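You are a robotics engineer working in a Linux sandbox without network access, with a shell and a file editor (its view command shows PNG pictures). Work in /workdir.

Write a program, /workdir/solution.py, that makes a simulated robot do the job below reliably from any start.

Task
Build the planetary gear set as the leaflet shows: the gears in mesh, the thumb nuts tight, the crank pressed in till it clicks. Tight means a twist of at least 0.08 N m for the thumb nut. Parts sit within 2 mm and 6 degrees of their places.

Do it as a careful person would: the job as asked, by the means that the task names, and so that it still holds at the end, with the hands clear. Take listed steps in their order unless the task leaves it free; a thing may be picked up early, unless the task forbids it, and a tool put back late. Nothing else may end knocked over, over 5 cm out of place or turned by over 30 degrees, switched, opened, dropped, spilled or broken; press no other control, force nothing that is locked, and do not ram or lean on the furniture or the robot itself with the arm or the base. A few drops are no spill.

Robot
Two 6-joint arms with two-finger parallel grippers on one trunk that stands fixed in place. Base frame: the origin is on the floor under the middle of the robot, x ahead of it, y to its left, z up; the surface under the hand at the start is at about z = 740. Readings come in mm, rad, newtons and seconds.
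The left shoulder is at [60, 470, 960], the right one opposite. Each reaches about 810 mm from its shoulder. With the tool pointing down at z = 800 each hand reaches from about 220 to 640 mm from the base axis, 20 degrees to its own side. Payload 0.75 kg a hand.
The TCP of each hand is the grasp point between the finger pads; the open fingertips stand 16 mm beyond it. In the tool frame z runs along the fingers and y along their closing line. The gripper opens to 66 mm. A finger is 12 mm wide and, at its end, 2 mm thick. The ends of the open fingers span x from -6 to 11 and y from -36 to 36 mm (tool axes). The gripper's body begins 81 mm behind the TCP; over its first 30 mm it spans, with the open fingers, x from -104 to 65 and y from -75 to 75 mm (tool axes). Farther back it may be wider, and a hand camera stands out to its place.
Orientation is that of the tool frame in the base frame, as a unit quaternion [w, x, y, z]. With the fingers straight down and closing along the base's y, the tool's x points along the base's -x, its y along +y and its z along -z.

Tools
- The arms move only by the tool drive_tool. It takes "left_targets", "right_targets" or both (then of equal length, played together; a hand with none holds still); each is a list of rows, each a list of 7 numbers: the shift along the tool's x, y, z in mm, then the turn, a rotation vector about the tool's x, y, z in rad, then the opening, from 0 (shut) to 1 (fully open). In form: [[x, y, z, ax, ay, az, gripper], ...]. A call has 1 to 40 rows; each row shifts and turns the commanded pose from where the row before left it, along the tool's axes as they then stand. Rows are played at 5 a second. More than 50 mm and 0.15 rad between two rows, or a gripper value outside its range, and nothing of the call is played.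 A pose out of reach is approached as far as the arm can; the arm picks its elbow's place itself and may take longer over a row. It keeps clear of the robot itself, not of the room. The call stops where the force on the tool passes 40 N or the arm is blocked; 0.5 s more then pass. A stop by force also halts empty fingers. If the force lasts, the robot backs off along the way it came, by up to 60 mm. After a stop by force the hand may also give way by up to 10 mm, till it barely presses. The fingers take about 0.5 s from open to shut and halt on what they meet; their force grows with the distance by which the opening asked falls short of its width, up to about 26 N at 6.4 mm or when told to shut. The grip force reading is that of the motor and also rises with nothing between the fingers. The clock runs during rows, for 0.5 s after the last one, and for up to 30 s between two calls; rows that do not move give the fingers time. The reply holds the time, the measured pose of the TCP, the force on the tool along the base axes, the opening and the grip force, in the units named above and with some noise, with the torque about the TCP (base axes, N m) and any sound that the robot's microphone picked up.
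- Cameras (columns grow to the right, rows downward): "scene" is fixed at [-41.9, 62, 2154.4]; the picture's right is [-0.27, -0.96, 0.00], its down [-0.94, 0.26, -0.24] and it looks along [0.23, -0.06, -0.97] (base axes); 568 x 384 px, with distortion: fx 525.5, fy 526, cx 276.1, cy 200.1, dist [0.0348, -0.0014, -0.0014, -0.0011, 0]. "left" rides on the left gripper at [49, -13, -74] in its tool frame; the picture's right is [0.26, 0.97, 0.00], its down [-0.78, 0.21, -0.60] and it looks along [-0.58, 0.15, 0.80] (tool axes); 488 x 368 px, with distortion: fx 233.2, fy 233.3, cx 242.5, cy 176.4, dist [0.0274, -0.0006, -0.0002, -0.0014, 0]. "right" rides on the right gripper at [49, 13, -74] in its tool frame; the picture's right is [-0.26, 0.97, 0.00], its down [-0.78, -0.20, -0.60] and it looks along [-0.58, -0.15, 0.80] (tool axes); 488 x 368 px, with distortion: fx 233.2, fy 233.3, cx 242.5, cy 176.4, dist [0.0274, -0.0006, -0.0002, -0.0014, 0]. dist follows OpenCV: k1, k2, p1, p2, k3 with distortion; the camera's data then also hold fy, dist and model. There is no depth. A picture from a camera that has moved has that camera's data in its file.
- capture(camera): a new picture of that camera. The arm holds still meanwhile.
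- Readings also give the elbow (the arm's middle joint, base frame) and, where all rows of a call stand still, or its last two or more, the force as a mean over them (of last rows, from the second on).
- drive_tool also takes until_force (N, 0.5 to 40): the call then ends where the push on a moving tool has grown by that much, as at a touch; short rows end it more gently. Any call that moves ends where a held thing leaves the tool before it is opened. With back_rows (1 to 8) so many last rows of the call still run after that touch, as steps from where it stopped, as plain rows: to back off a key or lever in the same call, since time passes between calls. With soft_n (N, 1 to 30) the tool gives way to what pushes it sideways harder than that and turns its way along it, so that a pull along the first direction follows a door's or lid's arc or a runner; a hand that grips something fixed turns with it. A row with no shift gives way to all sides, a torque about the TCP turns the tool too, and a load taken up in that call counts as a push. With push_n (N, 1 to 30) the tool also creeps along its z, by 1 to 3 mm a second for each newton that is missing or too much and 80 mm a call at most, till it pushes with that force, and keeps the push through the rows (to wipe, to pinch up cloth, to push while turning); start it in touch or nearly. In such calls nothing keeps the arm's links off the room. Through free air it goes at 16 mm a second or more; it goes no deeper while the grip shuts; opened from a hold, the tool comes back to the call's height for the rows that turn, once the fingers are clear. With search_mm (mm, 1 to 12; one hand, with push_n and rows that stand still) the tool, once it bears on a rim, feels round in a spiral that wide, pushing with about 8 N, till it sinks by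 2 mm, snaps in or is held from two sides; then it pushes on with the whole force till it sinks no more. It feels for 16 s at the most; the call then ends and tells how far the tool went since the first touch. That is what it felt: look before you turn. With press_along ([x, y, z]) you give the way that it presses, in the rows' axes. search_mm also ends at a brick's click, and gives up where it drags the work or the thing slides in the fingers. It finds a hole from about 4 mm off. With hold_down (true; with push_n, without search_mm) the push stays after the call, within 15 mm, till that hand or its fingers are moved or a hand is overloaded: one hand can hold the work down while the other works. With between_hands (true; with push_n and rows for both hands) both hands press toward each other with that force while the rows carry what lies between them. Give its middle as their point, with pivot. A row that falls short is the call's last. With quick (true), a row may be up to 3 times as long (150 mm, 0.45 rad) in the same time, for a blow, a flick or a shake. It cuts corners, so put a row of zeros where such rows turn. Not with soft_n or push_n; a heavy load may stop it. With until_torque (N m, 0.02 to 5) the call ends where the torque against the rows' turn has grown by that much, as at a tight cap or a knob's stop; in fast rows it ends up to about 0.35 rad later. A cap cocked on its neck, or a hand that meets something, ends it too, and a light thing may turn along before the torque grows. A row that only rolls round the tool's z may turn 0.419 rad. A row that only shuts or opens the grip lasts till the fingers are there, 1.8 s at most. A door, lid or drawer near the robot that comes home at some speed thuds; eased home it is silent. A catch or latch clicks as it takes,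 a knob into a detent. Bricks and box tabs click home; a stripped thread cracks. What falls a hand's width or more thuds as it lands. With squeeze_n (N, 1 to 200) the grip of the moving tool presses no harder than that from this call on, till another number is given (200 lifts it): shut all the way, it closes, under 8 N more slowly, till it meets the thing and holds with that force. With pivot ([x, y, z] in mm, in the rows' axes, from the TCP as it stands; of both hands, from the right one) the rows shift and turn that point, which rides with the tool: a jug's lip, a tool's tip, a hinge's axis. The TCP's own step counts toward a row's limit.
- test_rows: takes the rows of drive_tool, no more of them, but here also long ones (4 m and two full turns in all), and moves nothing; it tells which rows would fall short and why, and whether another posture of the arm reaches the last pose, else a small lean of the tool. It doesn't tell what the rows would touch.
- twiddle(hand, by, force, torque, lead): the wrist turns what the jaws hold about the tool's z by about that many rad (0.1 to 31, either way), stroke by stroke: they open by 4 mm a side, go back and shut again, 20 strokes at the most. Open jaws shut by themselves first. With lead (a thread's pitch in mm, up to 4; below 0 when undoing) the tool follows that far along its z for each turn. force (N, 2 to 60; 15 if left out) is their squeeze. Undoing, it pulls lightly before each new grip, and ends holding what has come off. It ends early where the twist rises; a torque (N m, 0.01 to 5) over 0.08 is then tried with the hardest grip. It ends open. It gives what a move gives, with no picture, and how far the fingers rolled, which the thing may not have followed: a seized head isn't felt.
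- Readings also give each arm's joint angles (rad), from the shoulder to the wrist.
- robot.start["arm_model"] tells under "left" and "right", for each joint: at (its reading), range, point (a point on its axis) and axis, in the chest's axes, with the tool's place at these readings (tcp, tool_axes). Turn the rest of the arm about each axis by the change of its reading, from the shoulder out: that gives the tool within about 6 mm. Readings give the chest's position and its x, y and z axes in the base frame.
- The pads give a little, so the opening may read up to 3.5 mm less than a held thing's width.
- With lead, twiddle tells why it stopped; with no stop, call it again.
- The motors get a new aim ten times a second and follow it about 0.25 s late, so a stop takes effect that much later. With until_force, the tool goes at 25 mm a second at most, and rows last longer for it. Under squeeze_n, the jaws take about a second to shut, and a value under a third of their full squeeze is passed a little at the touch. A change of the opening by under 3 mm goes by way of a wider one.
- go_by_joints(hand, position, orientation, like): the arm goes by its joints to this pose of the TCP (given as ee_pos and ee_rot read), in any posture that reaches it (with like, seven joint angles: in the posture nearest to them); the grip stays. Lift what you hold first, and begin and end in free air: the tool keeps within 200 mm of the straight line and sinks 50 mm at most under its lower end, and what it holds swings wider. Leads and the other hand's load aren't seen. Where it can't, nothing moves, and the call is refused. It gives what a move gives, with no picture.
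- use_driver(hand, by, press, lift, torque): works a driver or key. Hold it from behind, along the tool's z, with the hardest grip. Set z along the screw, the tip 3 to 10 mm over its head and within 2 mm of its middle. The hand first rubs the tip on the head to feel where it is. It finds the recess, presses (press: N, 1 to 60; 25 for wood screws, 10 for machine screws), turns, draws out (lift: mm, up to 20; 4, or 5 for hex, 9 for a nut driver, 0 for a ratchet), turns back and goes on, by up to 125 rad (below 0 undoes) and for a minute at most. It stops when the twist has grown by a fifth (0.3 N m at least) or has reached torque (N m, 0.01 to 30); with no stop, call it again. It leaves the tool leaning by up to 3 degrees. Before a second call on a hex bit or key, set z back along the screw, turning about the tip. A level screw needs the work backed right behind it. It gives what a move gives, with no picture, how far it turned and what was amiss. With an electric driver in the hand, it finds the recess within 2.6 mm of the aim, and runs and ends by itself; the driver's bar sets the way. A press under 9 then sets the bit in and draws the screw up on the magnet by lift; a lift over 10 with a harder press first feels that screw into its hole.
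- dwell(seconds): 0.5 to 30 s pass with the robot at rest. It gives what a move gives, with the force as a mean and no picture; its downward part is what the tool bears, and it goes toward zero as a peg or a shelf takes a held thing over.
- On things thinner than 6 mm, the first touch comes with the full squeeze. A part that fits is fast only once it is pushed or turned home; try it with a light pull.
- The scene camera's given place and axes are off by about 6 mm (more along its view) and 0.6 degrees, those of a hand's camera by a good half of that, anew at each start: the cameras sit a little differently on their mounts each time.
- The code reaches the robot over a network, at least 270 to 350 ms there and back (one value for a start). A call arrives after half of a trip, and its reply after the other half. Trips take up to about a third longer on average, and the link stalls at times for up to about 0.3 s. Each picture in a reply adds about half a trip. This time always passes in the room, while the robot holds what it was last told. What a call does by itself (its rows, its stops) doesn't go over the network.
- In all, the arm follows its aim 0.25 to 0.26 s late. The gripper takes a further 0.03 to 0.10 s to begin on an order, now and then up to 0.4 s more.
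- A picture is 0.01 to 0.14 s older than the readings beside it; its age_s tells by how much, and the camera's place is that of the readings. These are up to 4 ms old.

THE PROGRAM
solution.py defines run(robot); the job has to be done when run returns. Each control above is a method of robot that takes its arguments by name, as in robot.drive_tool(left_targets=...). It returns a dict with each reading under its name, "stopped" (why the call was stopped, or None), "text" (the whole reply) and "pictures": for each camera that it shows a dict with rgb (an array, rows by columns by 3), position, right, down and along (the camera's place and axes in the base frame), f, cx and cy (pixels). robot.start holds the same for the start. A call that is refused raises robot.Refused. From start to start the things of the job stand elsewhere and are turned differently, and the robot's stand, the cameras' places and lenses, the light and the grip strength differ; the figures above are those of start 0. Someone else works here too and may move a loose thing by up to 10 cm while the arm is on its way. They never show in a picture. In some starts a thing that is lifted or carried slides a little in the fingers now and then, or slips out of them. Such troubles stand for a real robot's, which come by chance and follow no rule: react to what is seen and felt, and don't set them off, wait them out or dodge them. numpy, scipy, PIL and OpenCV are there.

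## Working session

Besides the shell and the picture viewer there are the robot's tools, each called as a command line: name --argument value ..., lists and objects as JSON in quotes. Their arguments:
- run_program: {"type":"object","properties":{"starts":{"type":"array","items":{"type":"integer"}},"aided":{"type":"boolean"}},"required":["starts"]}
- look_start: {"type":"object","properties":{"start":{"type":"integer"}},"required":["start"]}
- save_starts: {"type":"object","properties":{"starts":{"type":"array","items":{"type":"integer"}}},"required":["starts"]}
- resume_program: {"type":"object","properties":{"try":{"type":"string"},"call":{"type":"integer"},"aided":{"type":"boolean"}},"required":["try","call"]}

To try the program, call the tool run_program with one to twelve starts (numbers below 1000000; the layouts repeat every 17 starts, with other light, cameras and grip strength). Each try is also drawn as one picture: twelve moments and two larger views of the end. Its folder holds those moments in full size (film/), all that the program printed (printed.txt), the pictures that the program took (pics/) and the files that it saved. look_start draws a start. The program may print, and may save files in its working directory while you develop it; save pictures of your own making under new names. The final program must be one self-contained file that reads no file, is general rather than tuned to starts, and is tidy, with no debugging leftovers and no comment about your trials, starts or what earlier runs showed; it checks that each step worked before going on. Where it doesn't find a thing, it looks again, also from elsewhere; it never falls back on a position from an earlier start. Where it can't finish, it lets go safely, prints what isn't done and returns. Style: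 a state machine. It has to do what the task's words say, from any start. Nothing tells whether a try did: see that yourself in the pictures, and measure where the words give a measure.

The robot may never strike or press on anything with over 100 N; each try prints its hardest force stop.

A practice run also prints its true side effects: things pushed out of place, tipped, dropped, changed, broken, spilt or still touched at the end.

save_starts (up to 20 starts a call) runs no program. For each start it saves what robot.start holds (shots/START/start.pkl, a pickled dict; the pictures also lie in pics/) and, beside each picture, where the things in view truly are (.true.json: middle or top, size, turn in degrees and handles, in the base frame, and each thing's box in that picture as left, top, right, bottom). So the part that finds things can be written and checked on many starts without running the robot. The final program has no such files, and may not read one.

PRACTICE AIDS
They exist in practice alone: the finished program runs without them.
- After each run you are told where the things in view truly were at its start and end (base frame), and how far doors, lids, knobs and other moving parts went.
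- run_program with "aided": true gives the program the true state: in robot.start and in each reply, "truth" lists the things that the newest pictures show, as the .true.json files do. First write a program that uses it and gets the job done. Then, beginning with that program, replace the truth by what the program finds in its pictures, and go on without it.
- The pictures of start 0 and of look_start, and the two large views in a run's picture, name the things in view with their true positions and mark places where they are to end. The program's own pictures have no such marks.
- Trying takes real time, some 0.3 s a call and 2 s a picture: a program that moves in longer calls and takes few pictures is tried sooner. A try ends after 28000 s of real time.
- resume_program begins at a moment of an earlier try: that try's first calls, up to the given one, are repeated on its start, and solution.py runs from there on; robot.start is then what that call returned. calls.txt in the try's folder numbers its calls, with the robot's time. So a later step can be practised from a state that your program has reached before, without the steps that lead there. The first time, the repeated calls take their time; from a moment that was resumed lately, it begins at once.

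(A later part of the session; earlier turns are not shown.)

```bash
cd /workdir && wc -l src/*.py && cat src/90_job.py
```

```text
    13 src/00_head.py
   105 src/10_geom.py
   223 src/20_arm.py
   160 src/30_shapes.py
   177 src/40_vision.py
   148 src/50_parts.py
   111 src/60_eye.py
   177 src/70_bench.py
   244 src/75_search.py
    86 src/80_plan.py
   688 src/90_job.py
  2132 total


# ---------------------------------------------------------------- the job

SURVEY = [(245, 290), (245, 155), (245, 20), (335, 65), (425, 65), (470, 200), (440, 335), (290, 335), (335, 425)]
ROUND_THE_BASE = [(230, 0, 0, 0), (180, 80, 0, 0), (180, 0, 20, 20), (170, 0, 35, 0), (180, 0, 20, -20), (180, -80, 0, 0)]
AWKWARD = 6.5  # cost of a plan from which a way in two legs is looked for
PATIENCE = 9  # times that a state may be entered for one step
LEAD = 1.25 / (2 * np.pi)  # mm per rad
STROKE = 2.75  # rad, either way
SNUG, FIRM, TIGHT = 175.0, 235.0, 330.0  # N mm at the hand's joint, of which friction takes up to 110


class Job:
    """The state machine. Each state returns the next one, or None at the end."""

    def __init__(self, robot):
        self.robot, self.bench = robot, Bench()
        self.hands = [Hand(robot, side, self.bench) for side in SHOULDER]
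        self.hands[0].other, self.hands[1].other = self.hands[::-1]
        self.hand = self.hands[0]
        self.calibration = Calibration([hand.eye for hand in self.hands])
        self.todo = list(STEPS)
        self.tries = Counter()
        self.views = []
        self.tabletop = self.base_goal = None
        self.part = self.plan = self.resting_places = self.target = self.slope = None
        self.felt_home, self.nut_height = False, 0.0

    def run(self):
        state = self.survey
        while state:
            state = self.enter(state)

    def enter(self, state):
        self.tries[state] += 1
        if self.tries[state] > PATIENCE:
            return self.give_up if self.todo else None
        try:
            return state()
        except (Interrupted, self.robot.Refused) as reason:
            print(f"Stopped in {state.__name__}: {str(reason)[:70]}")
            return self.carry if self.hand.load else self.go_on() if state in (self.approach, self.grasp) else state

    @property
    def step(self):
        return self.todo[0]

    def go_on(self):
        return self.choose if self.base_goal is None else self.make_room

    # ---- getting to know the bench

    def look_over(self, round_number):
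        """Pictures of the whole table, from other places in each round."""
        yaw, ahead = 0.9 * math.sin(2 * round_number), 50 * (round_number % 3)
        tools = [(hand, hand.arm.within_reach(Pose([x + ahead, hand.sign * y, 905], tool_axes(hand.sign * yaw))))
                 for hand in self.hands for x, y in SURVEY]
        return [hand.look(tool) for hand, tool in tools if hand.clearance(tool, FULL_GAP) > 10]

    def survey(self):
        for hand in self.hands:
            hand.arm.synchronise()
        self.views = self.look_over(self.tries[self.survey] - 1)
        self.bench.base = find_base(self.views)
        return self.calibrate if self.bench.base else self.survey

    def calibrate(self):
        bench, calibration = self.bench, self.calibration
        stand, seen = calibration.new_stand(bench.base.pose), Counter()
        for hand, viewpoint in product(self.hands[::-1], ROUND_THE_BASE):
            self.views.append(hand.look(hand.viewpoint(bench.base.middle, *viewpoint)))
            seen[hand] += calibration.add_base(self.views[-1], stand)
            bench.put_base(calibration.stand(stand))
        if min(seen.values()) < 3:
            return self.survey
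        views = renewed(self.views)
        bench.leaflet = find_leaflet(views)
        find_parts(views, bench, [ROLLER, PLANET, SPIDER, SUN])
        for part in bench.loose:
            calibration.add_landmark(part, [view for view in views if norm(view.camera.p - part.middle) < 400
                                            and visible_share(view, part, bench.bodies(part)) > 0.85])
        calibration.solve()
        bench.put_base(calibration.stand(stand))
        return self.take_stock

    def take_stock(self):
        bench, views = self.bench, renewed(self.views)
        bench.loose = []
        bench.tray = find_tray(views, bench)
        find_parts(views, bench)
        self.tabletop = find_tabletop(views, bench)
        self.base_goal = bench.base.pose.p
        return self.search_table if any(map(bench.missing, KINDS)) else self.make_room

    def search_table(self):
        bench = self.bench
        views = self.look_over(self.tries[self.search_table])
        if bench.missing(BEARING):
            bench.tray = find_tray(views, bench) or bench.tray
        for unusual in False, True:
            find_parts(views, bench, unusual=unusual)
        return self.go_on()

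    def look_around(self):
        """Looks for the present part, which is not where it was thought to be."""
        hand, views = self.hand, []
        for yaw in 0, 60, -60:
            views.append(hand.look(hand.viewpoint(self.bench.under(self.part.middle, None), 300, yaw)))
            for unusual in (False, True)[:len(views)]:
                find_parts(views, self.bench, unusual=unusual)
            if not self.bench.missing(self.part.kind):
                return self.go_on()
        return self.search_base if norm(self.part.middle - self.bench.base.middle) < 2 * BASE.radius else self.search_table

    def search_base(self):
        hand, bench, kind = self.hand, self.bench, self.part.kind
        tools = [hand.viewpoint(bench.base.middle, 230, yaw) for yaw in (-70, 0, 70)]
        views = [hand.look(tool) for tool in tools if hand.clearance(tool, FULL_GAP) > 10]
        if any(map(self.see_base, views)):
            find_on_base(views, bench, kind)
        return self.search_table if bench.missing(kind) else self.go_on()

    # ---- bringing the base within reach of both arms

    def lane(self, goal, points):
        """How far points lie from what the base sweeps on its way to a goal."""
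        way, points = (goal - self.bench.base.pose.p)[:2], (points - self.bench.base.pose.p)[..., :2]
        return norm(points - np.clip(points @ way / (way @ way + 1e-9), 0, 1)[..., None] * way) - BASE.radius

    def in_the_way(self, goal):
        return [part for part in self.bench.loose if self.lane(goal, part.pose(part.shape.skin[::5])).min() < 10]

    def reaches(self, spot):
        return sorted(norm((spot - hand.arm.shoulder.p)[:2]) for hand in self.hands)

    def awkwardness(self, spot):
        near, far = self.reaches(spot)
        return max(0, near - 545) + max(0, far - 615) / 15 + max(0, far - 640) / 5

    def make_room(self):
        bench, here = self.bench, self.bench.base.pose.p
        near, far = self.reaches(here)
        spots = []
        if near > 552 and self.tries[self.slide_base] < 3 or far > 640 and not self.tries[self.slide_base]:
            fixed = np.vstack([body.pose(body.shape.skin) for body in (TRUNK, bench.tray, bench.leaflet) if body])
            margin = min(15, self.lane(here, fixed).min() - 1)
            spots = [spot + TABLE * UP for spot in GRID[::2, ::2][self.tabletop[::2, ::2] > BASE.radius + 10]
                     if self.awkwardness(spot) < 25 and norm(spot[:2] - here[:2]) < 280 and self.lane(spot, fixed).min() > margin]
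        self.base_goal = min(spots, key=lambda s: self.awkwardness(s) + norm(s - here) / 60 + len(self.in_the_way(s)), default=None)
        if self.base_goal is None:
            self.tries.clear()
            return self.choose
        for self.part in self.in_the_way(self.base_goal):
            return self.plan_clearing
        return self.slide_base

    def slide_base(self):
        bench = self.bench
        way = unit(self.base_goal - bench.base.pose.p)
        post = max(bench.base.pose(np.vstack([STUDS + 55 * UP, PINS + 26 * UP])),
                   key=lambda p: unit((p - bench.base.pose.p)[:2]) @ way[:2])
        end = post + self.base_goal - bench.base.pose.p
        tools = [Pose(post, tool_axes(yaw, lean * DEG)) @ Pose(-PAD) for yaw in TURNS for lean in range(0, 50, 10)]
        options = [(hand.arm.strain(tool) + hand.arm.strain(tool.moved(end - post)) + lean_of(tool), hand, tool)
                   for hand in self.hands for tool in tools]
        for cost, hand, tool in sorted(options, key=lambda option: option[0]):
            if cost < np.inf and bench.clearance(tool, 24) > 3:
                self.drag(hand, tool, end - post)
                break
        stand = self.calibration.new_stand(bench.base.pose)
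        for hand, viewpoint in product([hand, hand.other], [(200, 0, 10, 0), (170, 0, 25, 0)]):
            self.calibration.add_base(hand.look(hand.viewpoint(bench.base.middle, *viewpoint)), stand)
            bench.put_base(self.calibration.stand(stand))
        return self.make_room

    def drag(self, hand, tool, shift):
        """Takes the base by one of its posts and slides it over the table."""
        arm, way = hand.arm, unit(shift)
        hand.travel(tool.moved(30 * UP), 24)
        arm.move(tool, 50)
        try:
            arm.grip(0)
            bend = arm.bend(3.5 * way)
            for _ in range(40):
                left = (tool(PAD) + shift - arm.pose(PAD)) @ way
                if left < 3 or arm.gap < 3:
                    break
                wanted = arm.inverse(tool.moved(shift - max(0, left - 14) * way))
                arm.play([(q + bend, np.sign(wanted - arm.q), 0) for q in np.linspace(arm.q, wanted, 3)[1:]])
                bend += 0.5 * (wanted - arm.q)
        finally:
            self.bench.put_base(self.bench.base.pose.moved((arm.pose(PAD) - tool(PAD)) * [1, 1, 0]))
            arm.grip(24)

    # ---- planning what to take where

    def seats(self, height):
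        """The poses that the present step's part may have over its place."""
        step, base = self.step, self.bench.base.pose
        yaws = np.arange(0, 360, 5) * DEG if step.kind is RING else TURNS
        if step.kind is SPIDER:
            yaws = TURNS[::8]
        elif step.kind in (PLANET, SUN):
            ring = next(heading(base.R.T @ part.pose.R[:, 0]) for part in self.bench.fitted if part.kind is RING)
            site = heading(step.site)
            meshing = site + (48 * (ring - site) + np.pi) / 18 if step.kind is PLANET else -4 * ring
            yaws = meshing + np.arange(0, 6.28, step.kind.period)
        return spun(base @ Pose(step.site + height * UP), yaws)

    def free_spots(self, near):
        """Bare places on the table for the present part, the nearest first."""
        size = self.part.shape.size
        spots = GRID[self.tabletop > size + 15] + TABLE * UP
        if self.base_goal is not None:
            spots = spots[self.lane(self.base_goal, spots) > size + 25]
        things = np.vstack([body.pose(body.shape.skin) for body in self.bench.bodies(self.part)])
        room = cKDTree(things[:, :2]).query(spots[:, :2])[0] - size
        for body in self.bench.bodies(self.part):
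            room[body.distance(spots + 2 * UP) < 0] = 0
        cost = norm((spots - near)[:, :2]) + 3 * np.maximum(45 - room, 0) + 1e6 * (room < 15)
        while cost.min(initial=1e6) < 1e6:
            spot = spots[cost.argmin()]
            cost[norm(spots - spot) < 45] = 1e6
            yield spot

    def planner(self, part):
        return Planner(self.hands, self.bench, part)

    def adopt(self, plan, resting_places=None):
        self.plan, self.hand, self.part.pose, self.resting_places = plan, plan.hand, plan.source, resting_places
        return self.approach

    def choose(self):
        if not self.todo:
            return self.finish
        bench, kind, seats = self.bench, self.step.kind, self.seats(self.step.depth)
        parts = [part for part in bench.loose if part.kind is kind]
        parts = [part for part in parts if norm((part.middle - bench.base.middle)[:2]) < BASE.radius] or parts
        pegs = [Part(kind, bench.tray.pose @ Pose(peg)) for peg in TRAY_PEGS if bench.tray and kind is BEARING]
        for self.part in filter(None, map(bench.lying_on, parts + pegs)):
            return self.plan_clearing
        if not parts or bench.missing(kind) and self.tries[self.examine]:
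            return self.search_table if self.tries[self.search_table] < 3 else self.give_up
        plans = [(self.planner(part).transfer(part.pose, seats), part) for part in parts]
        self.plan, self.part = min(plans, key=lambda option: option[0].cost if option[0] else np.inf)
        if kind is SUN and self.part.pose.R[2, 2] < 0.5 and self.tries[self.plan_relay] < 5:
            self.plan = None  # it is stood up first: a leaning hand has little room between the studs
        if self.plan and (self.plan.cost < AWKWARD or self.tries[self.plan_relay]):
            return self.adopt(self.plan)
        return self.plan_relay

    def plan_clearing(self):
        """Finds another place on the table for a part that is in the way."""
        part = self.part
        planner = self.planner(part)
        for rest, spot in product([part.kind.rest_like(part.pose), *part.kind.rests[:2]], self.free_spots(part.middle)):
            places = part.kind.places(spot, rest)
            plan = planner.transfer(part.pose, places)
            if plan:
                return self.adopt(plan, places)
        return self.clear_neighbour

    def stopover(self, spots, rests, goals, limit):
        """A plan within a limit of cost, and its places on the table, from which the part can go on to one of the goals."""
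        part, kind, planner = self.part, self.part.kind, self.planner(self.part)
        groups = (kind.places(spot, rest) for spot in spots for rest in rests)
        for places in islice((places for places in groups if planner.transfer(part.pose, places, limit)), 8):
            if goals and places[0].R[2, 2] > 0.99 and kind.period < 1:
                places *= bool(planner.transfer(places[0], goals, limit))
            elif goals:
                onward = {place: planner.transfer(place, goals, limit) for place in places}
                places = sorted(filter(onward.get, places), key=lambda place: onward[place].cost)[:6]
            plan = places and planner.transfer(part.pose, places, limit)
            if plan:
                return plan, places

    def plan_relay(self):
        """Finds a way to the seat by a place on the table, if that is easier than the direct one."""
        kind, seats, direct = self.step.kind, self.seats(self.step.depth), self.plan
        hand = min(self.hands, key=lambda h: norm(h.arm.shoulder.p - seats[0].p))
        limits = AWKWARD, direct.cost - 1 if direct else np.inf
        parts = [(part, pose) for part in self.bench.loose if part.kind is kind for pose in kind.equivalents(part.pose)]
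        for limit, (self.part, self.part.pose) in product(limits, parts):
            spots = list(self.free_spots(np.array([320, 90 * hand.sign, 0])))[:None if limit == np.inf else 24]
            rests, own = kind.rests[:2], kind.rest_like(self.part.pose)
< truncated lines 299-393 >
...places else self.sight

    def see_load(self, view):
        """Finds how the part sits in the fingers."""
        hand, kind = self.hand, self.part.kind
        expected, pinch = view.tool @ hand.hold, hand.hold.inv()(PAD)
        axes = np.c_[unit(np.cross(view.tool.R[:, 1], UP)), view.tool.R[:, 1], UP]

        def match(poses, windows, anchor=None):
            prior = firmness((1, 0.25, 3), (2, 5, 4), axes)
            fits = [Fit(view, Body(kind.shape, pose), prior, (), windows, anchor, pinch) for pose in poses]
            return max(fits, key=lambda fit: fit.quality - 0.005 * norm(fit.pose.p - expected.p))

        best = match([expected.moved(slip * UP) for slip in (0, -2, -4, 2)], (4, 3, 2, 1.5), expected)
        if best.quality < 0.62:
            turns = [(0, a, 0) for a in range(-30, 31, 10)] + [(0, 0, a) for a in (-16, -8, 8, 16)]
            slid = match([expected.turned(rot(axes @ turn * DEG), view.tool(PAD)).moved(axes @ slip)
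                          for turn in turns for slip in [(0, 0, 0), (0, 0, -3), (3, 0, 0), (-3, 0, 0)]], (6, 4, 3, 2, 1.5))
            best = slid if slid.quality > best.quality + 0.07 else best
        if best.quality > 0.45:
            hand.hold = view.tool.inv() @ best.pose
        tilt = np.cross(UP, hand.hold.R[:, 2])
        if kind is NUT and norm(tilt) < 6 * DEG:
            hand.hold.R = rot(tilt) @ hand.hold.R

    def see_base(self, view, load=()):
        """Finds the base and the ring gear's turn on it; tells whether that worked."""
        bench, shape = self.bench, Assembly(self.bench)

        def match(pose):
            return Fit(view, Body(shape, pose), firmness((3, 3, 0.5), (0.15, 0.15, 3)), [*bench.loose, *load], (6, 4, 3, 2, 1.5),
                       anchor=Pose([*pose.p[:2], TABLE], rot_z(heading(pose.R[:, 0]))))

        best = match(bench.base.pose)
        if best.quality < 0.55:
            guesses = search(view, shape, spun(bench.base.pose, np.arange(-24, 25, 4) * DEG), 110, load)
            best = max([best, *map(match, guesses)], key=lambda fit: fit.support)
        if best.quality < 0.33:
            return False
        bench.put_base(best.pose)
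        for ring in bench.fitted:
            if ring.kind is RING and self.step.kind in (RING, ROLLER, PLANET, SUN):
                fits = [Fit(view, Body(ring.shape, pose), firmness((1, 1, 0.5), (0.2, 0.2, 3)), [*bench.bodies(ring), *load], (3, 2, 1.5))
                        for pose in spun(ring.pose, np.arange(-2, 2) * RING.period / 4)]
                ring.pose = max(fits, key=lambda fit: fit.support).pose
        return True

    def look_for_base(self):
        hand = self.hand
        for yaw in 0, 70, -70:
            view = hand.look(hand.viewpoint(self.bench.base.middle, 290, yaw), 0 if hand.load else FULL_GAP)
            if self.see_base(view, [Body(hand.load.shape, view.tool @ hand.hold)] if hand.load else ()):
                return self.carry if hand.load else self.inspect
        return self.give_up

    def set_down(self):
        hand, arm = self.hand, self.hand.arm
        planned = self.target @ hand.hold.inv()
        self.see_load(hand.look())
        tool = self.target @ hand.hold.inv() if self.best_target([self.target]) else planned
        lowest = tool(np.vstack([hand.hold(self.part.shape.skin), fingers(arm.gap)]))[:, 2].min()
        tool = tool.moved((TABLE - lowest) * UP)
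        arm.move(tool.moved(3 * UP), 50)
        arm.move(arm.pose.moved((tool.p[2] - 1 - arm.pose.p[2]) * UP), 15, learn=False)
        self.part.pose = self.target.moved((arm.pose.p - tool.p) * [1, 1, 0])
        arm.grip(self.plan.width + 5)
        hand.load = None
        self.bench.loose.append(self.part)
        return self.go_on()

    # ---- putting a part in

    def tool_at(self, height):
        return self.target.moved((self.bench.base.pose(self.step.site)[2] + height - self.target.p[2]) * UP) @ self.hand.hold.inv()

    def height(self):
        return self.bench.base.pose.inv()(self.hand.arm.pose(self.hand.hold.p))[2]

    def sight(self):
        """Looks at the held part and its place in one picture."""
        hand = self.hand
        view = hand.look()
        self.see_load(view)
        held = view.tool @ hand.hold
        if not self.see_base(view, [Body(self.part.shape, held)]) and not self.tries[self.look_for_base]:
            return self.look_for_base
        self.target = min(self.seats(self.step.depth), key=lambda seat: norm(difference(seat, held)[3:]))
        if self.step.kind is NUT:
            self.target = self.target @ Pose(R=rot_z(STROKE + hand.arm.inverse(self.target @ hand.hold.inv())[5]))
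        elif self.step.kind not in (PLANET, SUN, SPIDER):
            self.target = self.target @ Pose(R=rot_z(heading(self.target.R.T @ held.R[:, 0])))
        if not self.best_target([self.target]):
            return self.carry if self.tries[self.sight] % 3 else self.set_aside
        return self.insert

    def lower(self, offset):
        """Lowers the part in short steps, rocking it where it catches, till it is down or stuck."""
        arm, step, point = self.hand.arm, self.step, self.hand.hold.p
        twist = 0.25 * step.kind.period if step.kind in (PLANET, SUN) else 1.2 * DEG
        catches, smooth = 0, step.kind in (BEARING, SLEEVE)
        while self.height() > step.depth + 1.0 and catches < 2:
            before = self.height()
            guided = smooth and before < step.entry - 4
            height = step.depth - 1 if guided else max(before - 5, step.depth - 1.5)
            miss = (self.tool_at(height)(point) + offset - arm.pose(point)) * [1, 1, 0]
            arm.move(arm.pose.moved((height - before) * UP + miss * (norm(miss) > 0.9)), 35 if guided else 15, learn=False)
            if self.height() > max(height + 2.2, step.depth + 1.5):
                arm.rock(self.tool_at(self.height()).moved(offset), point, 1.1 + 0.8 * catches, twist * (1 + catches))
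                smooth = False
            catches = catches + 1 if self.height() > before - 1.5 else 0

    def insert(self):
        step, hand, arm = self.step, self.hand, self.hand.arm
        offsets = [np.zeros(3), *polar(1.2, np.array([0, 2, 4, 3, 5, 1]) * 60 * DEG)]
        round_number = (self.tries[self.insert] - 1) % 3
        for offset in offsets[:1 + 3 * round_number]:
            over, mouth = (self.tool_at(z).moved(offset) for z in (max(self.height() - 3, step.entry + 5), step.entry + 2))
            arm.follow(arm.line(arm.pose, over, 40) + arm.line(over, mouth, 60), gentle=True)
            arm.settle(mouth, hand.hold.p)
            self.lower(offset)
            self.felt_home = self.height() < step.depth + 2
            if self.felt_home or self.height() < step.entry - 3:
                return self.start_nut if step.kind is NUT else self.release
        return self.carry if round_number < 2 else self.set_aside

    def hand_over(self):
        """From here on the part counts as belonging to the assembly."""
        self.hand.load, self.part.pose = None, self.target.moved((self.step.seat - self.step.depth) * UP)
        self.bench.fitted.append(self.part)

    def release(self):
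        self.hand.arm.grip(self.plan.width + 4)
        self.hand_over()
        return self.press if self.step.kind is CRANK else self.inspect

    def nudge(self):
        """Pushes the ring gear toward its low side, so that the high side drops off the rail."""
        ring, options = self.part, []
        for aside, yaw, lean in product(range(-20, 21, 10), TURNS, (0, 15, 30)):
            way = polar(1, heading(self.slope) + aside * DEG)
            tool = Pose(ring.pose(9 * UP) - 75 * way, tool_axes(yaw, lean * DEG)) @ Pose(-FINGERTIP)
            tool = tool.moved((ring.distance(tool(fingers(0))).min() - 7) * way)
            if all(self.bench.clearance(tool.moved(push * way), 0, ring) > 2.5 for push in (0, 6, 12)):
                options += [(hand.arm.strain(tool) + abs(aside) / 5 + lean / 15, hand, tool, way) for hand in self.hands]
        cost, hand, tool, way = min(options, key=lambda option: option[0], default=[np.inf] * 4)
        if cost == np.inf:
            return self.start_over(ring.pose)
        self.hand = hand
        hand.travel(tool.moved(25 * UP), 0)
        hand.arm.move(tool, 50)
        hand.arm.settle(tool, FINGERTIP, 1)
        hand.arm.move(tool.moved(12 * way), 8, learn=False)
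        hand.arm.move(tool, 30, learn=False)
        hand.travel(hand.viewpoint(ring.middle, 150, 0, 10), FULL_GAP)
        return self.inspect

    def start_nut(self):
        self.hand_over()
        self.nut_height = self.step.depth
        return self.screw

    def screw(self):
        """Runs the nut down stroke by stroke till it is tight. Bearing down keeps the base from turning along."""
        arm, tight = self.hand.arm, False
        for _ in range(12):
            if arm.opening > 0:
                arm.roll(-STROKE)
                if not arm.aim_known:
                    arm.synchronise()
                if not self.see_base(self.hand.look()):
                    break
                arm.settle(self.tool_on_nut(), PAD * UP, 0.9)
            arm.grip(0, weight=1.6)
            if not self.holds():
                break
            tight = self.stroke()
            if tight or not self.holds():
                break
            arm.grip(self.plan.width + 8)
        arm.grip(self.plan.width + 8)
        self.felt_home = tight
        return self.inspect

    def tool_on_nut(self):
        middle = self.bench.base.pose(self.step.site + (max(self.nut_height, self.step.seat) + 7.5) * UP)
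        tool = Pose(middle, DOWN) @ Pose(-PAD * UP)
        return tool @ Pose(R=rot_z(-STROKE - self.hand.arm.inverse(tool)[5]))

    def stroke(self):
        """Turns the nut as far as the hand goes, in small steps when it is nearly down; tells whether it is tight."""
        arm = self.hand.arm
        start = arm.q[5]
        free = min(STROKE, start + (self.nut_height - self.step.seat - 0.25) / LEAD)
        try:
            if free > start:
                with suppress(Interrupted):
                    arm.roll(free, until_torque=0.15)
            twists = [0.0, arm.efforts[5]]
            while self.holds() and arm.q[5] < STROKE + (0.25 if twists[-1] > SNUG else -0.2):
                arm.roll(arm.q[5] + (0.06 if twists[-1] > SNUG else 0.22))
                twists.append(arm.efforts[5])
                if twists[-2] > SNUG and twists[-1] > TIGHT or min(twists[-8:]) > FIRM:
                    return True
            return False
        finally:
            self.nut_height -= LEAD * (arm.q[5] - start)

    def return_to_nut(self):
        tool = self.tool_on_nut()
        self.hand.travel(tool.moved(25 * UP), self.plan.width + 12)
        self.hand.arm.move(tool, 50)
        return self.screw

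    def press(self):
        """Presses on the crank's hub with the shut fingers till it clicks."""
        top = self.part.pose(42 * UP)
        self.hand = hand = min(self.hands, key=lambda h: norm(h.arm.shoulder.p - top))
        arm = hand.arm
        tool = Pose(top, tool_axes(heading(top - arm.shoulder.p))) @ Pose(-FINGERTIP)
        hand.travel(tool.moved(40 * UP), 0)
        arm.move(tool.moved(13 * UP))
        arm.settle(tool.moved(13 * UP), FINGERTIP, 0.8)
        arm.move(tool, 20, learn=False)
        for force in range(4, 32, 4):
            arm.play([(arm.q + arm.bend(-force * UP), STILL, 0)])
            self.felt_home = arm.clicked or hand.other.arm.clicked
            if self.felt_home and force > 15:
                break
        arm.grip(0)
        return self.inspect

    # ---- checking

    def match_on_site(self, view, rise, spread):
        """The likeness of the present part about `rise` above its seat, and its pose there."""
        part, kind = self.part, self.part.kind
        turns = np.arange(-2, 3) * 8 * DEG if kind is CRANK else [0]
        others = self.bench.bodies(part)
        fits = [Fit(view, Body(kind.guide, pose), firmness((0.8, 0.8, spread), (1, 1, 5)), others, (4, 3, 2, 1.5))
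                for pose in spun(part.pose.moved(rise * UP), turns)]
        best = max(fits, key=lambda fit: fit.quality)
        return likeness(view, kind, best, others), best.pose

    def inspect(self):
        hand = self.hand
        above = hand.arm.pose.moved(max(30, TABLE + 110 - hand.arm.pose.p[2]) * UP)
        view = hand.look(hand.arm.within_reach(above), hand.arm.opening)
        if not self.see_base(view) and not self.tries[self.look_for_base]:
            return self.look_for_base
        score, pose = self.match_on_site(view, 0, 0.7)
        if score < 0.55 or not self.felt_home or self.step.kind is NUT and self.nut_height > self.step.seat + 1:
            return self.examine
        return self.accept(pose)

    def accept(self, pose):
        self.slope = pose.R[:2, 2]
        rides_on_rail = self.step.kind is RING and norm(self.slope) > 0.8 * DEG
        return self.nudge if rides_on_rail and self.tries[self.nudge] < 4 else self.tick_off

    def examine(self):
        """Looks from the side how high the part sits, and sees to it if it is not home."""
        step, part, bench = self.step, self.part, self.bench
        score, pose = 0, None
        for rank, hand in product((0, 2), (self.hand, self.hand.other)):
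            for tool in hand.vantages(part)[rank:rank + 1] if score < 0.55 else ():
                view = hand.look(tool)
                self.see_base(view)
                matches = [self.match_on_site(view, rise, 2) for rise in np.arange(0, step.entry - step.seat + 3, 3)]
                score, pose = max([(score, pose), *matches], key=lambda match: match[0])
        if score < 0.4:
            bench.fitted.remove(part)
            return self.look_around
        rise = pose.p[2] - part.pose.p[2]
        if rise < 2 + (step.kind is RING) and (self.felt_home or step.kind not in (NUT, CRANK)):
            return self.accept(pose)
        if step.kind is NUT:
            self.nut_height = step.seat + rise
            return self.return_to_nut
        if step.kind is CRANK and rise < 8:
            return self.press
        return self.start_over(pose)

    def start_over(self, pose):
        """Counts the present part as loose again, where it is seen."""
        self.bench.fitted.remove(self.part)
        self.bench.loose.append(Part(self.part.kind, pose))
        return self.choose

    def tick_off(self):
        self.todo.pop(0)
        self.tries.clear()
        return self.choose

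    def give_up(self):
        for name, count in Counter(step.kind.name for step in self.todo).items():
            print(f"Not fitted: {count} x {name}")
        if self.todo:
            self.todo, self.base_goal = [], None
            self.tries.clear()
        return self.set_aside if self.hand.load else self.finish

    def finish(self):
        for hand in sorted(self.hands, key=lambda h: h.parked):
            hand.park()


def run(robot):
    Job(robot).run()
```

```bash
cd /workdir && sed -n 283,385p src/90_job.py
```

```text
        parts = [(part, pose) for part in self.bench.loose if part.kind is kind for pose in kind.equivalents(part.pose)]
        for limit, (self.part, self.part.pose) in product(limits, parts):
            spots = list(self.free_spots(np.array([320, 90 * hand.sign, 0])))[:None if limit == np.inf else 24]
            rests, own = kind.rests[:2], kind.rest_like(self.part.pose)
            halfway = [[place for spot in spots[:3] for place in kind.places(spot, rest)] for rest in rests]
            ways = [(rests, seats)]
            if kind in (NUT, SUN):
                ways = [(rests[:1], seats)] + [(rests[1:], halfway[0])] * (own is not rests[0])
            if own[2, 2] < -0.5 and self.tries[self.plan_relay] < 3:
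                ways.append(([own], halfway[1]))
            if limit == np.inf:
                ways.append((rests + [own], None))
            for way in filter(None, (self.stopover(spots, rests, goals, limit) for rests, goals in ways)):
                return self.adopt(*way)
        return self.choose if direct else self.clear_neighbour

    def clear_neighbour(self):
        """Makes room round a part that the fingers cannot get at, or looks at it anew."""
        bench, skin = self.bench, self.part.pose(self.part.shape.skin)
        for self.part in [part for part in bench.loose if part is not self.part and part.distance(skin).min() < 25]:
            return self.plan_clearing
        bench.loose.remove(self.part)
        return self.look_around

    def set_aside(self):
        """Finds a place on the table for the part in the hand."""
        hand, kind = self.hand, self.part.kind
        spots = list(self.free_spots(hand.arm.pose.p))
        for rest, spot in product([*kind.rests[:2], hand.arm.pose.R @ hand.hold.R], spots):
            self.resting_places = kind.places(spot, rest)
            if self.best_target(self.resting_places):
                return self.carry
        return self.give_up

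    def best_target(self, targets):
        """The one of some poses to which the part, as it is held, is best taken; None if there is none."""
        hand = self.hand
        tools = [target @ hand.hold.inv() for target in targets]
        _, k = self.planner(self.part).best(hand, tools, self.plan.width, -1.2, REACH + 6)
        return None if k is None else targets[k]

    # ---- fetching a part

    def approach(self):
        part, plan, hand, bench = self.part, self.plan, self.hand, self.bench
        turns = np.arange(-2, 2) * part.kind.period / 4 if 0 < part.kind.period < 1 else [0]
        for _ in range(3):
            tool = part.pose @ plan.grasp
            hovers = [hand.arm.within_reach(tool.moved(shift)) for shift in (25 * UP - 18 * tool.R[:, 2], 40 * UP)]
            view = hand.look(max(hovers, key=lambda pose: min(3, hand.clearance(pose, plan.opening))), plan.opening)
            score, seen = locate(view, bench, part.kind, spun(part.pose, turns), 10, part)
            if score < 0.8:
                foot = np.r_[part.middle[:2], part.pose(part.shape.skin)[:, 2].min()]
                other = locate(view, bench, part.kind, list(part.kind.poses(foot, unusual=True)), 10, part)
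                score, seen = other if other[0] > max(score + 0.1, 0.6) else (score, seen)
            if score < 0.5:
                bench.loose.remove(part)
                bench.phantoms += [part] * (self.tries[self.look_around] > 0 and not part.kind.coloured)
                return self.look_around
            shift, turn = norm(seen.middle - part.middle), rot_log(part.pose.R.T @ seen.pose.R)
            part.pose = seen.pose
            if norm(turn[:2]) > 15 * DEG or abs(turn[2]) > 25 * DEG:
                return self.go_on()
            if shift < 5:
                break
        return self.grasp

    def holds(self):
        return -3.3 < self.hand.arm.gap - self.plan.width < 1.8

    def grasp(self):
        part, hand, arm = self.part, self.hand, self.hand.arm
        tool = part.pose @ self.plan.grasp
        tool = tool.moved(max(0, TABLE + 1.3 - tool(fingers(arm.gap))[:, 2].min()) * UP)
        arm.follow(arm.line(arm.pose, tool.moved(25 * UP), 60) + arm.line(tool.moved(25 * UP), tool, 60), gentle=True)
        arm.settle(tool, PAD, 0.55)
        if norm(arm.pose(PAD) - tool(PAD)) > 3.5:
            return self.approach
        hand.hold = arm.pose.inv() @ part.pose
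        hand.hold.p[1] -= hand.hold(self.plan.grasp(PAD))[1]
        arm.grip(0)
        self.bench.loose.remove(part)
        if not self.holds():
            arm.grip(self.plan.opening)
            return self.look_around
        hand.load, arm.clicked = part, False
        return self.carry

    def carry(self):
        hand, part = self.hand, self.part
        if hand.arm.gap < 3:
            hand.load, part.pose = None, hand.arm.pose @ hand.hold
            return self.look_around
        self.target = self.best_target(self.resting_places or self.seats(self.step.depth))
        if not self.target:
            return self.set_aside
        rise = next((rise for rise in range(100, 10, -3) if self.bench.room(self.target.moved(rise * UP)(part.shape.skin)) < 8), 12)
        hand.travel(hand.arm.within_reach(self.target.moved((rise + 5) * UP) @ hand.hold.inv()))
        return self.carry if hand.arm.gap < 3 else self.set_down if self.resting_places else self.sight

    def see_load(self, view):
        """Finds how the part sits in the fingers."""
        hand, kind = self.hand, self.part.kind
```

```bash
cd /workdir && cat src/80_plan.py src/70_bench.py
```

```text
# ---------------------------------------------------------------- choosing grips

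Plan = namedtuple("Plan", "cost hand source grasp width opening")


def spun(pose, angles):
    return [pose @ Pose(R=rot_z(a)) for a in angles]


def lean_of(tool):
    return math.acos(min(1.0, max(-1.0, -tool.R[2, 2])))


@lru_cache(None)
def grasps_of(kind, upright):
    """For each grip and side of the hand, the tool poses in the part's frame in which only the pads touch it."""
    found = []
    for grip, side, lean in product(kind.grips, (1, -1), [0] if upright else range(-180, 180, 5)):
        grasp = Pose(grip.point, grip.axes @ tool_axes(side * np.pi / 2, lean * DEG)) @ Pose(-PAD * [not upright, 1, 1])
        if kind.shape.distance(grasp(fingers(grip.width + 3))).min() > 0.5:
            room = kind.shape.distance(grasp(fingers(grip.width + 5))).min()
            found.append((grip._replace(cost=grip.cost + 2 * max(0, 1.8 - room)), side, grasp))
    return found


class Planner:
    """Chooses hand, grip and tool poses for taking one part somewhere."""

    def __init__(self, hands, bench, part):
        self.hands, self.bench, self.part, self.kind = hands, bench, part, part.kind
        self.pick = lru_cache(None)(self.pick)

    def best(self, hand, tools, gap, least=0.4, reach=REACH):
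        """The cost and the number of the best of some tool poses, each to be reached from above."""
        arm, best = hand.arm, (np.inf, None)
        for strain, k in sorted((arm.strain(tool, reach) + 8 * tool.R[2, 1] ** 2, k) for k, tool in enumerate(tools)):
            if strain >= best[0] - 0.3:
                break
            room = self.bench.clearance(tools[k], gap, self.part)
            way_up = (self.bench.clearance(tools[k].moved(rise * UP), gap, self.part) > least for rise in (35, 70))
            if room > least and arm.strain(tools[k].moved(40 * UP), reach) < np.inf and all(way_up):
                best = min(best, (strain + max(0, 3 / (room - least + 0.4) - 0.6), k), key=lambda option: option[0])
        return best

    def grasps(self, source, target):
        """The grasps that suit both ends of the way. A nut for a stud is held on the tool's axis."""
        frames = self.frames(source)[:2]
        for grip, side, grasp in grasps_of(self.kind, self.kind is NUT and target.p[2] > TABLE + PIN_TOP):
            if side < 0 and grip.point[0] == 0 and self.kind is not CRANK and abs(target.R[2, 2]) > 0.99:
                continue
            ends = target @ grasp, min((frame @ grasp for frame in frames), key=lean_of)
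            if all(lean_of(tool) < 58 * DEG and abs(tool.R[2, 1]) < 0.5 for tool in ends):
                yield grip.cost + sum(2 * lean_of(tool) ** 2 for tool in ends), grasp, grip.width

    def frames(self, pose):
        """The turns of a part about its axis that offer the fingers the same grips."""
        if self.kind.period > 1:
            return spun(pose, np.arange(0, 6.28, self.kind.period))
        if abs(pose.R[2, 2]) > 0.95:
            return spun(pose, TURNS)
        level = math.atan2(-pose.R[2, 0], pose.R[2, 1])
        return spun(pose, [level + tilt * DEG + flip for tilt in (0, -12, 12, -24, 24) for flip in (0, np.pi)])

    def pick(self, hand, source, grasp, width):
        """The cost of picking the part up with a grasp, and the frame and the opening for it."""
        frames = self.frames(source)
        for spare in 12, 6:
            opening = min(FULL_GAP, width + spare)
            cost, k = self.best(hand, [frame @ grasp for frame in frames], opening)
            if cost < 2:
                break
        return cost, frames[k or 0], opening

    def transfer(self, source, targets, limit=np.inf):
        """The best plan for taking the part from one pose to any of the targets, or None."""
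        best = Plan(limit, None, None, None, 0, 0)
        for cost, grasp, width in sorted(self.grasps(source, targets[0]), key=lambda option: option[0]):
            for hand in self.hands if cost < best.cost - 0.2 else ():
                pick, frame, opening = self.pick(hand, source, grasp, width)
                if cost + pick < best.cost:
                    total = cost + pick + self.best(hand, [target @ grasp for target in targets], width + 3)[0]
                    if total < best.cost:
                        best = Plan(total, hand, frame, grasp, width, opening)
        return best if best.hand else None


# ---------------------------------------------------------------- the bench

def box_points(low, high, spacing):
    """Points on the faces of a box."""
    axes = [np.linspace(a, b, int((b - a) / spacing) + 2) for a, b in zip(low, high)]
    points = np.stack(np.meshgrid(*axes), -1).reshape(-1, len(low))
    return points[((points == low) | (points == high)).any(1)]


def finger_points():
    rings, z = [], FINGER[0, 0]
    while z > FINGER[-1, 0]:
        x0, x1, y0, y1 = (np.interp(-z, -FINGER[:, 0], FINGER[:, k]) for k in range(1, 5))
        spacing = 3 + 0.04 * (FINGER[0, 0] - z)
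        rings += [[x, y, z] for x, y in box_points((x0, y0), (x1, y1), spacing)]
        z -= spacing
    return np.array(rings)


FINGER_POINTS = finger_points()
GRIPPER_POINTS = np.vstack([box_points((-104, -75, -111), (65, 75, -81), 13), box_points((25, -38, -81), (65, 38, -68), 13),
                            box_points((-25, -75, -81), (25, 75, -75), 13), box_points((-70, -45, -240), (70, 45, -130), 30)])
PAD, FINGERTIP = np.array([3.0, 0.0, 13.0]), np.array([3.0, 0.0, 15.6])
TRUNK = Body(Shape(Slab(800, 835, np.array([[-100, -600], [183, -600], [183, 600], [-100, 600]]), tone=None),
                   *[Slab(835, top, circle(r, at), tone=None) for at in SHOULDER.values() for r, top in ((110, 850), (70, 1000))]),
             Pose())


def fingers(gap):
    one = FINGER_POINTS + [0, gap / 2, 0]
    return np.vstack([one, one * [1, -1, 1]])


class Part(Body):
    def __init__(self, kind, pose):
        super().__init__(kind.shape, pose)
        self.kind = kind


class Assembly:
    """The base and the parts on it as one shape."""

    middle, size = BASE.middle, BASE.size

    def __init__(self, bench):
        self.parts = [Part(part.kind, bench.base.pose.inv() @ part.pose) for part in bench.fitted]
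        unsteady = CRANK if any(part.kind is PLANET for part in self.parts) else RING
        self.guides = [Body(part.kind.guide, part.pose) for part in self.parts if part.kind is not unsteady]

    def hides(self, points, eye):
        return np.any([member.hides(points, eye) for member in [BASE, *self.parts]], 0)

    def edges(self, eye):
        return np.vstack([member.edges(eye) for member in [BASE, *self.guides]])


class Bench:
    """What is known to lie where."""

    def __init__(self):
        self.base = self.tray = self.leaflet = None
        self.loose, self.fitted, self.phantoms = [], [], []

    def bodies(self, without=None):
        everything = [TRUNK, self.base, self.tray, self.leaflet, *self.loose, *self.fitted]
        return [body for body in everything if body is not None and body is not without]

    def missing(self, kind):
        return sum(step.kind is kind for step in STEPS) - sum(part.kind is kind for part in self.loose + self.fitted)

    def put_base(self, pose):
        change, self.base.pose = pose @ self.base.pose.inv(), pose
        for part in self.fitted:
            part.pose = change @ part.pose

    def under(self, spot, kind):
        """The point on which a part would stand at a spot."""
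        height = 0.0
        if self.tray is not None:
            local = self.tray.pose.inv()(spot)[:2]
            if kind is BEARING and norm(TRAY_PEGS[:, :2] - local).min() < 15:
                height = PEG_TOP
            elif TRAY.slabs[0].flat_distance(local) < 0:
                height = TRAY_TOP
        return np.array([spot[0], spot[1], TABLE + height])

    def lying_on(self, part):
        """A loose part of another kind that would be lifted along with this one, or None."""
        lifted = np.vstack([part.pose(part.shape.skin) + z * UP for z in (6, 12, 18)])
        return next((other for other in self.loose if other.kind is not part.kind and other.distance(lifted).min() < 0), None)

    def room(self, points, without=None, enough=12.0):
        """The least distance between points and anything on the bench, up to `enough`."""
        least = min(enough, points[:, 2].min() - TABLE + 2)
        for body in self.bodies(without):
            near = norm(points - body.middle) < body.shape.size + least
            if near.any():
                least = min(least, body.distance(points[near]).min())
        return least

    def clearance(self, tool, gap, without=None):
        return min(self.room(tool(fingers(gap)), without), self.room(tool(GRIPPER_POINTS), without, 18) - 6)


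class Hand:
    """An arm with its camera and its load, moving clear of what is on the bench."""

    def __init__(self, robot, side, bench):
        self.arm, self.side, self.bench = Arm(robot, side), side, bench
        self.eye = Eye(self.arm)
        self.sign = np.sign(SHOULDER[side][1])
        self.load = self.hold = None
        self.other = None
        self.parked = False

    def clearance(self, tool, gap):
        least = self.bench.clearance(tool, gap)
        return min(least, self.bench.room((tool @ self.hold)(self.load.shape.skin))) if self.load else least

    def route(self, goal, gap):
        """Joint angles that lead up, across at the lowest clear height, and down to the goal."""
        arm, start = self.arm, self.arm.pose
        for height in np.arange(min(start.p[2], goal.p[2]), 1060, 15):
            ends = [arm.within_reach(pose.moved(UP * max(0, height - pose.p[2]))) for pose in (start, goal)]
            first, last = (arm.inverse(pose) for pose in ends)
            fine = [arm.forward(q) for q in np.linspace(first, last, 9)]
            change = np.array([difference(a, b) for a, b in zip(fine, fine[1:])])
            count = int(8 * max(norm(change[:, :3]).max() / 44, norm(change[:, 3:]).max() / 0.135)) + 1
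            across = [arm.forward(q) for q in np.linspace(first, last, 3 * count + 1)]
            across = [arm.within_reach(pose.moved(UP * (z - pose.p[2])))
                      for pose, z in zip(across, np.linspace(ends[0].p[2], ends[1].p[2], len(across)))]
            if all(self.clearance(pose, max(gap, arm.gap)) > 11 for pose in across):
                break
        up = arm.line(start, ends[0], 110) if ends[0].p[2] > start.p[2] + 1 else []
        down = arm.line(ends[1], goal, 110) if ends[1].p[2] > goal.p[2] + 1 else []
        return up + up[-1:], [arm.inverse(pose) for pose in across[3::3]] + [last] * bool(down) + down

    def travel(self, goal, gap=None):
        """Goes to a pose through free air, with the other arm out of the way."""
        self.other.park()
        self.parked = False
        self.go(goal, gap)

    def go(self, goal, gap=None):
        gap = self.arm.opening if gap is None else gap
        up, onward = self.route(goal, gap)
        self.arm.follow(up + onward, gap, gentle=True, keep=len(up) + 2 * bool(up))
        if not self.arm.aim_known:
            self.arm.synchronise()

    def park(self):
        if not self.parked:
            self.go(Pose([270, self.sign * 500, 980], tool_axes(0)))
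            self.arm.synchronise()
            self.parked = True

    def viewpoint(self, point, distance, yaw=0.0, lean=0.0, side=0.0):
        """A tool pose whose camera sees a point just short of the fingertips; yaw counts from straight out."""
        out = heading(point - SHOULDER[self.side])
        R = rot(polar(side * DEG, out)) @ tool_axes(out + yaw * DEG, lean * DEG)
        return self.arm.within_reach(Pose(point - R @ [49 - 0.41 * distance, 0, 0.91 * distance - 74], R))

    def vantages(self, body):
        """Clear tool poses that show a body from the side, the best first."""
        def worth(tool):
            view = View(self.arm.robot.start["pictures"][self.side], tool @ self.eye.mount, tool, FULL_GAP)
            return visible_share(view, body, self.bench.bodies(body)) * norm(unit(view.camera.p - body.middle)[:2])

        tools = [self.viewpoint(body.middle, 175, yaw, lean) for yaw in range(-120, 121, 40) for lean in (8, 22)]
        return sorted((tool for tool in tools if self.clearance(tool, FULL_GAP) > 10), key=worth, reverse=True)

    def look(self, tool=None, gap=FULL_GAP):
        if tool is not None:
            self.travel(tool, gap)
        return self.eye.look()
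```

```bash
cd /workdir && cat dev/an.py | head -80; cat dev/t_look.py; cat dev/brief.py; python dev/t_look.py 028_start123:185,186,187,188
```

```text
"summary of a run's log: python dev/an.py 010_start0 [from_state_index]"
import sys; sys.path.insert(0,'dev')
from lib import *
def P_(x): return Pose(x[1],x[2])
def states(L):
    out=[];cur=None;t=0
    for i,(n,k,o) in enumerate(L):
        if n=='note' and k['tag']=='enter': cur=dict(name=k['state'],i0=i,t0=t,calls=[],pics=[])
        elif n=='note' and k['tag']=='state': cur.update(k,i1=i,t1=t);out.append(cur)
        elif cur is not None and n!='note':
            t=o.get('time',t);(cur['pics'] if n=='capture' else cur['calls']).append(i)
    return out
def callno(L,i): return sum(n not in('note','start') for n,k,o in L[:i+1])
SH={'ball bearing':'bea','ring gear':'rin','guide roller':'rol','planet gear':'pla','sun gear':'sun','spacer sleeve':'sle','spider plate':'spi','thumb nut':'nut','crank':'cra'}
if __name__=='__main__':
  for run in sys.argv[1:]:
    L,P=load(run);S=states(L);print('==',run)
    line=''
    for n,s in enumerate(S):
        j=s['job'];nm=s['name'];h=j['hand'];last=L[s['calls'][-1]][2] if s['calls'] else {}
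        x=''
        if nm in('choose','plan_clearing','slide_base','survey'):
            print(line);line='#%d t%d c%d '%(n,s['t0'],callno(L,s['i0']))+(SH[j['part'][1]]+' ' if j['part'] and nm!='slide_base' else '')
        if nm=='approach': x='%s %.2f'%(h[0],j['seen'][0])
        if nm=='grasp': x='g%.1f'%last[h+'_finger_gap']
        if nm=='sight':
            e,lo,fi=j['load_fits'];d=difference(P_(lo[1]),P_(e));x='q%.2f/%.2f d%s %s b%.2f'%(lo[2],fi[2],d[:3].round(1),(d[3:]/DEG).round(1),j['base_fit'][2])
        if nm in('insert','screw'): x='p%d w%d h%.1f'%(j.get('pecks',0),j['wiggles'],j.get('reached',0))
        if s['t1']-s['t0']>.3 or x: line+='%s(%.0f%s) '%(nm[:5],s['t1']-s['t0'],' '+x if x else '')
        elif nm not in('choose','make_room'): line+=nm+' '
    print(line)
K={k.name:k for k in KINDS}
class Run:
    def __init__(s,run):
        s.L,s.H,s.bench,V=restore(run);s.S=states(s.L);s.V={v.picture['i']:v for v in V};s.name=run
    def at(s,n):
        "sets the bench as after state n; returns state and its views"
        st=s.S[n];b=s.bench;setcal(list(s.H.values()),st['errors'])
        b.base=Body(BASE,P_(st['base']));b.tray=st['tray'] and Body(TRAY,P_(st['tray']))
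        b.leaflet=st['leaflet'] and Body(Shape(Slab(-25,2,st['leaflet'][1],tone=None)),P_(st['leaflet'][0]))
        b.loose=[Part(K[p[1]],P_(p[2])) for p in st['loose']];b.fitted=[Part(K[p[1]],P_(p[2])) for p in st['fitted']]
        return st,renewed([s.V[i] for i in st['pics'] if i in s.V])
    def find(s,name,kind=None): return [n for n,st in enumerate(s.S) if st['name']==name and (kind is None or st['job']['part'] and SH[st['job']['part'][1]] in kind)]
    def arm(s,i,h): a=s.H[h].arm;a.take(s.L[i][2]);return a
    def track(s,name,tol=2):
        "prints when the truth of a named thing changes"
        seen=[]
        for i,(n,k,o) in enumerate(s.L):
            for t in o.get('truth') or ():
                if name in t['name']:
                    c=np.array(t['centre']);st=max([m for m,x in enumerate(s.S) if x['i0']<=i] or [-1])
                    old=[x for x in seen if norm(c-x[0])<tol]
                    if old: old[0][2]=st
                    else: seen.append([c,st,st])
        print(name,*['%s#%d-%d'%(c.round(1),a,b) for c,a,b in seen])
    def job(s,n):
        st,V=s.at(n);r=Fake();r.start=s.L[0][2];j=Job(r);j.bench=s.bench;j.hands=list(s.H.values());j.tabletop=[x['tabletop'] for x in s.S if x['tabletop'] is not None][0]
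        j.todo=STEPS[sum(x['name']=='tick_off' for x in s.S[:n+1]):];return j
    def path(s,i):
        "true poses that the rows of call i aim at (backwards from where it ended)"
        n,k,o=s.L[i];h='left' if 'left_targets' in k else 'right';a=s.arm(i,h);T=a.nominal@forward(a.reading);out=[]
        for r in k[h+'_targets'][::-1]:
            out.append((a.forward(inverse(a.nominal.inv()@T)+a.offsets),r[6]*66));T=T@Pose(r[:3],rot(r[3:6])).inv()
        return out[::-1]
"pictures of the present part in given states: run:n,n,... (zoom via Z env)"
import sys; sys.path.insert(0,'dev')
from an import *
ims=[];Z=float(os.environ.get('Z',2.2))
for a in sys.argv[1:]:
    run,ns=a.split(':');R=Run(run)
    for n in map(int,ns.split(',')):
        st,V=R.at(n);k=K[st['job']['part'][1]];T=P_(st['job']['part'][2])
        for v in V[-1:]:
            if st['name'] in('sight','set_down'): T=v.tool@P_(st['hold'])
            if st['name'] in('look_around','search_base','search_table','examine'):
                c=[p for p in R.bench.loose if p.kind is k]
                if c: T=c[-1].pose
            b=Part(k,T);ims.append(show(v,[b],R.bench.bodies()[:3],size=320,zoom=Z,label='%s %d %s'%(run[-2:],n,st['name'])))
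            c=[t for t in v.picture.get('truth') or () if t['name']==k.name]
            t=min(c,key=lambda t:norm(t['centre']-b.middle)) if c else {}
            print(run,n,st['name'],'est',b.middle.round(1),'tilt %.0f'%(math.acos(np.clip(T.R[2,2],-1,1))/DEG),'true',t.get('centre'),t.get('tilt'))
mont(ims,'v/a.png',4)
"one line per run; run:a-b lists states a..b with events"
import sys; sys.path.insert(0,'dev')
from an import *
def evs(s):
    o=[];E=s['ev'];g=lambda n:[e[1] for e in E if e[0]==n]
    if g('locate') and s['name']=='approach': o.append('loc'+','.join('%.2f'%x[0] for x in g('locate')))
    if g('load') and s['name'] in('sight','set_down'): o.append('load%.2f'%max(x[2] for x in g('load')))
    if g('base'): o.append('b'+','.join('%.2f'%x[2] for x in g('base')[:9]))
    if g('match_on_site'): x=max(g('match_on_site'),key=lambda m:m[0]);o.append('site%.2f@%.1f'%(x[0],x[1][1][2]-s['base'][1][2]-s['step'][0][4]))
    if g('lower'): o.append('peck%d rock%d h%.1f'%(len(g('lower')),len(g('rock')),g('height')[-1]-s['step'][0][3]))
    if g('stroke'): o.append('str'+''.join(str(int(x)) for x in g('stroke'))+' t'+''.join(str(int(x)) for x in g('tighten'))+' nut%.1f'%s['job']['nut_height'])
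    return ' '.join(o)
USUAL='survey calibrate take_stock make_room choose approach grasp carry sight insert release inspect tick_off start_nut plan_relay plan_clearing'.split()
if __name__=='__main__':
 for a in sys.argv[1:]:
    run=a.split(':')[0];L,P=load(run);S=states(L);o=[]
    if ':' in a:
        i,k=map(int,a.split(':')[1].split('-'))
        for n,s in list(enumerate(S))[i:k+1]: o.append('\n'*(s['name']=='choose')+'%d:%s(%s%.0fs%s)'%(n,s['name'],(SH[s['job']['part'][1]]+' '+s['job']['hand'][0]+' ' if s['name']=='choose' and s['job']['part'] else ''),s['t1']-s['t0'],' '+evs(s) if evs(s) else ''))
        print(run,*o);continue
    for n,s in enumerate(S):
        j=s['job'];nm=s['name'];g=lambda k:[e[1] for e in s['ev'] if e[0]==k]
        if nm=='insert' and g('lower'):
            d=g('height')[-1]-s['step'][0][3];p,w=len(g('lower'))-1,len(g('rock'));o.append(SH[j['part'][1]][:2]+('P%d'%p)*(p>0)+('w%d'%w)*(w>0)+('%+.0f'%d)*int(abs(d)>2)+('#%d'%n)*(p>0 or w>1))
        elif nm=='approach' and S[n-1]['name']=='grasp' or nm=='carry' and S[n-1]['name']!='grasp': o.append('RE'+nm+'#%d'%n)
        elif nm=='screw': o.append('N%d%s'%(len(g('stroke')),'' if j['felt_home'] else '!#%d'%n))
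        elif nm=='set_down': o.append(SH[j['part'][1]][:2]+'>')
        elif nm not in USUAL: o.append(nm[:10].upper()+'#%d'%n)
    print(run,*o,'t%.0f'%S[-1]['t1'],L[-1][1].get('text','')[-200:])
028_start123 185 approach est [336.2  41.5 748.7] tilt 2 true None None
028_start123 187 approach est [336.2  41.3 748.6] tilt 2 true None None
```

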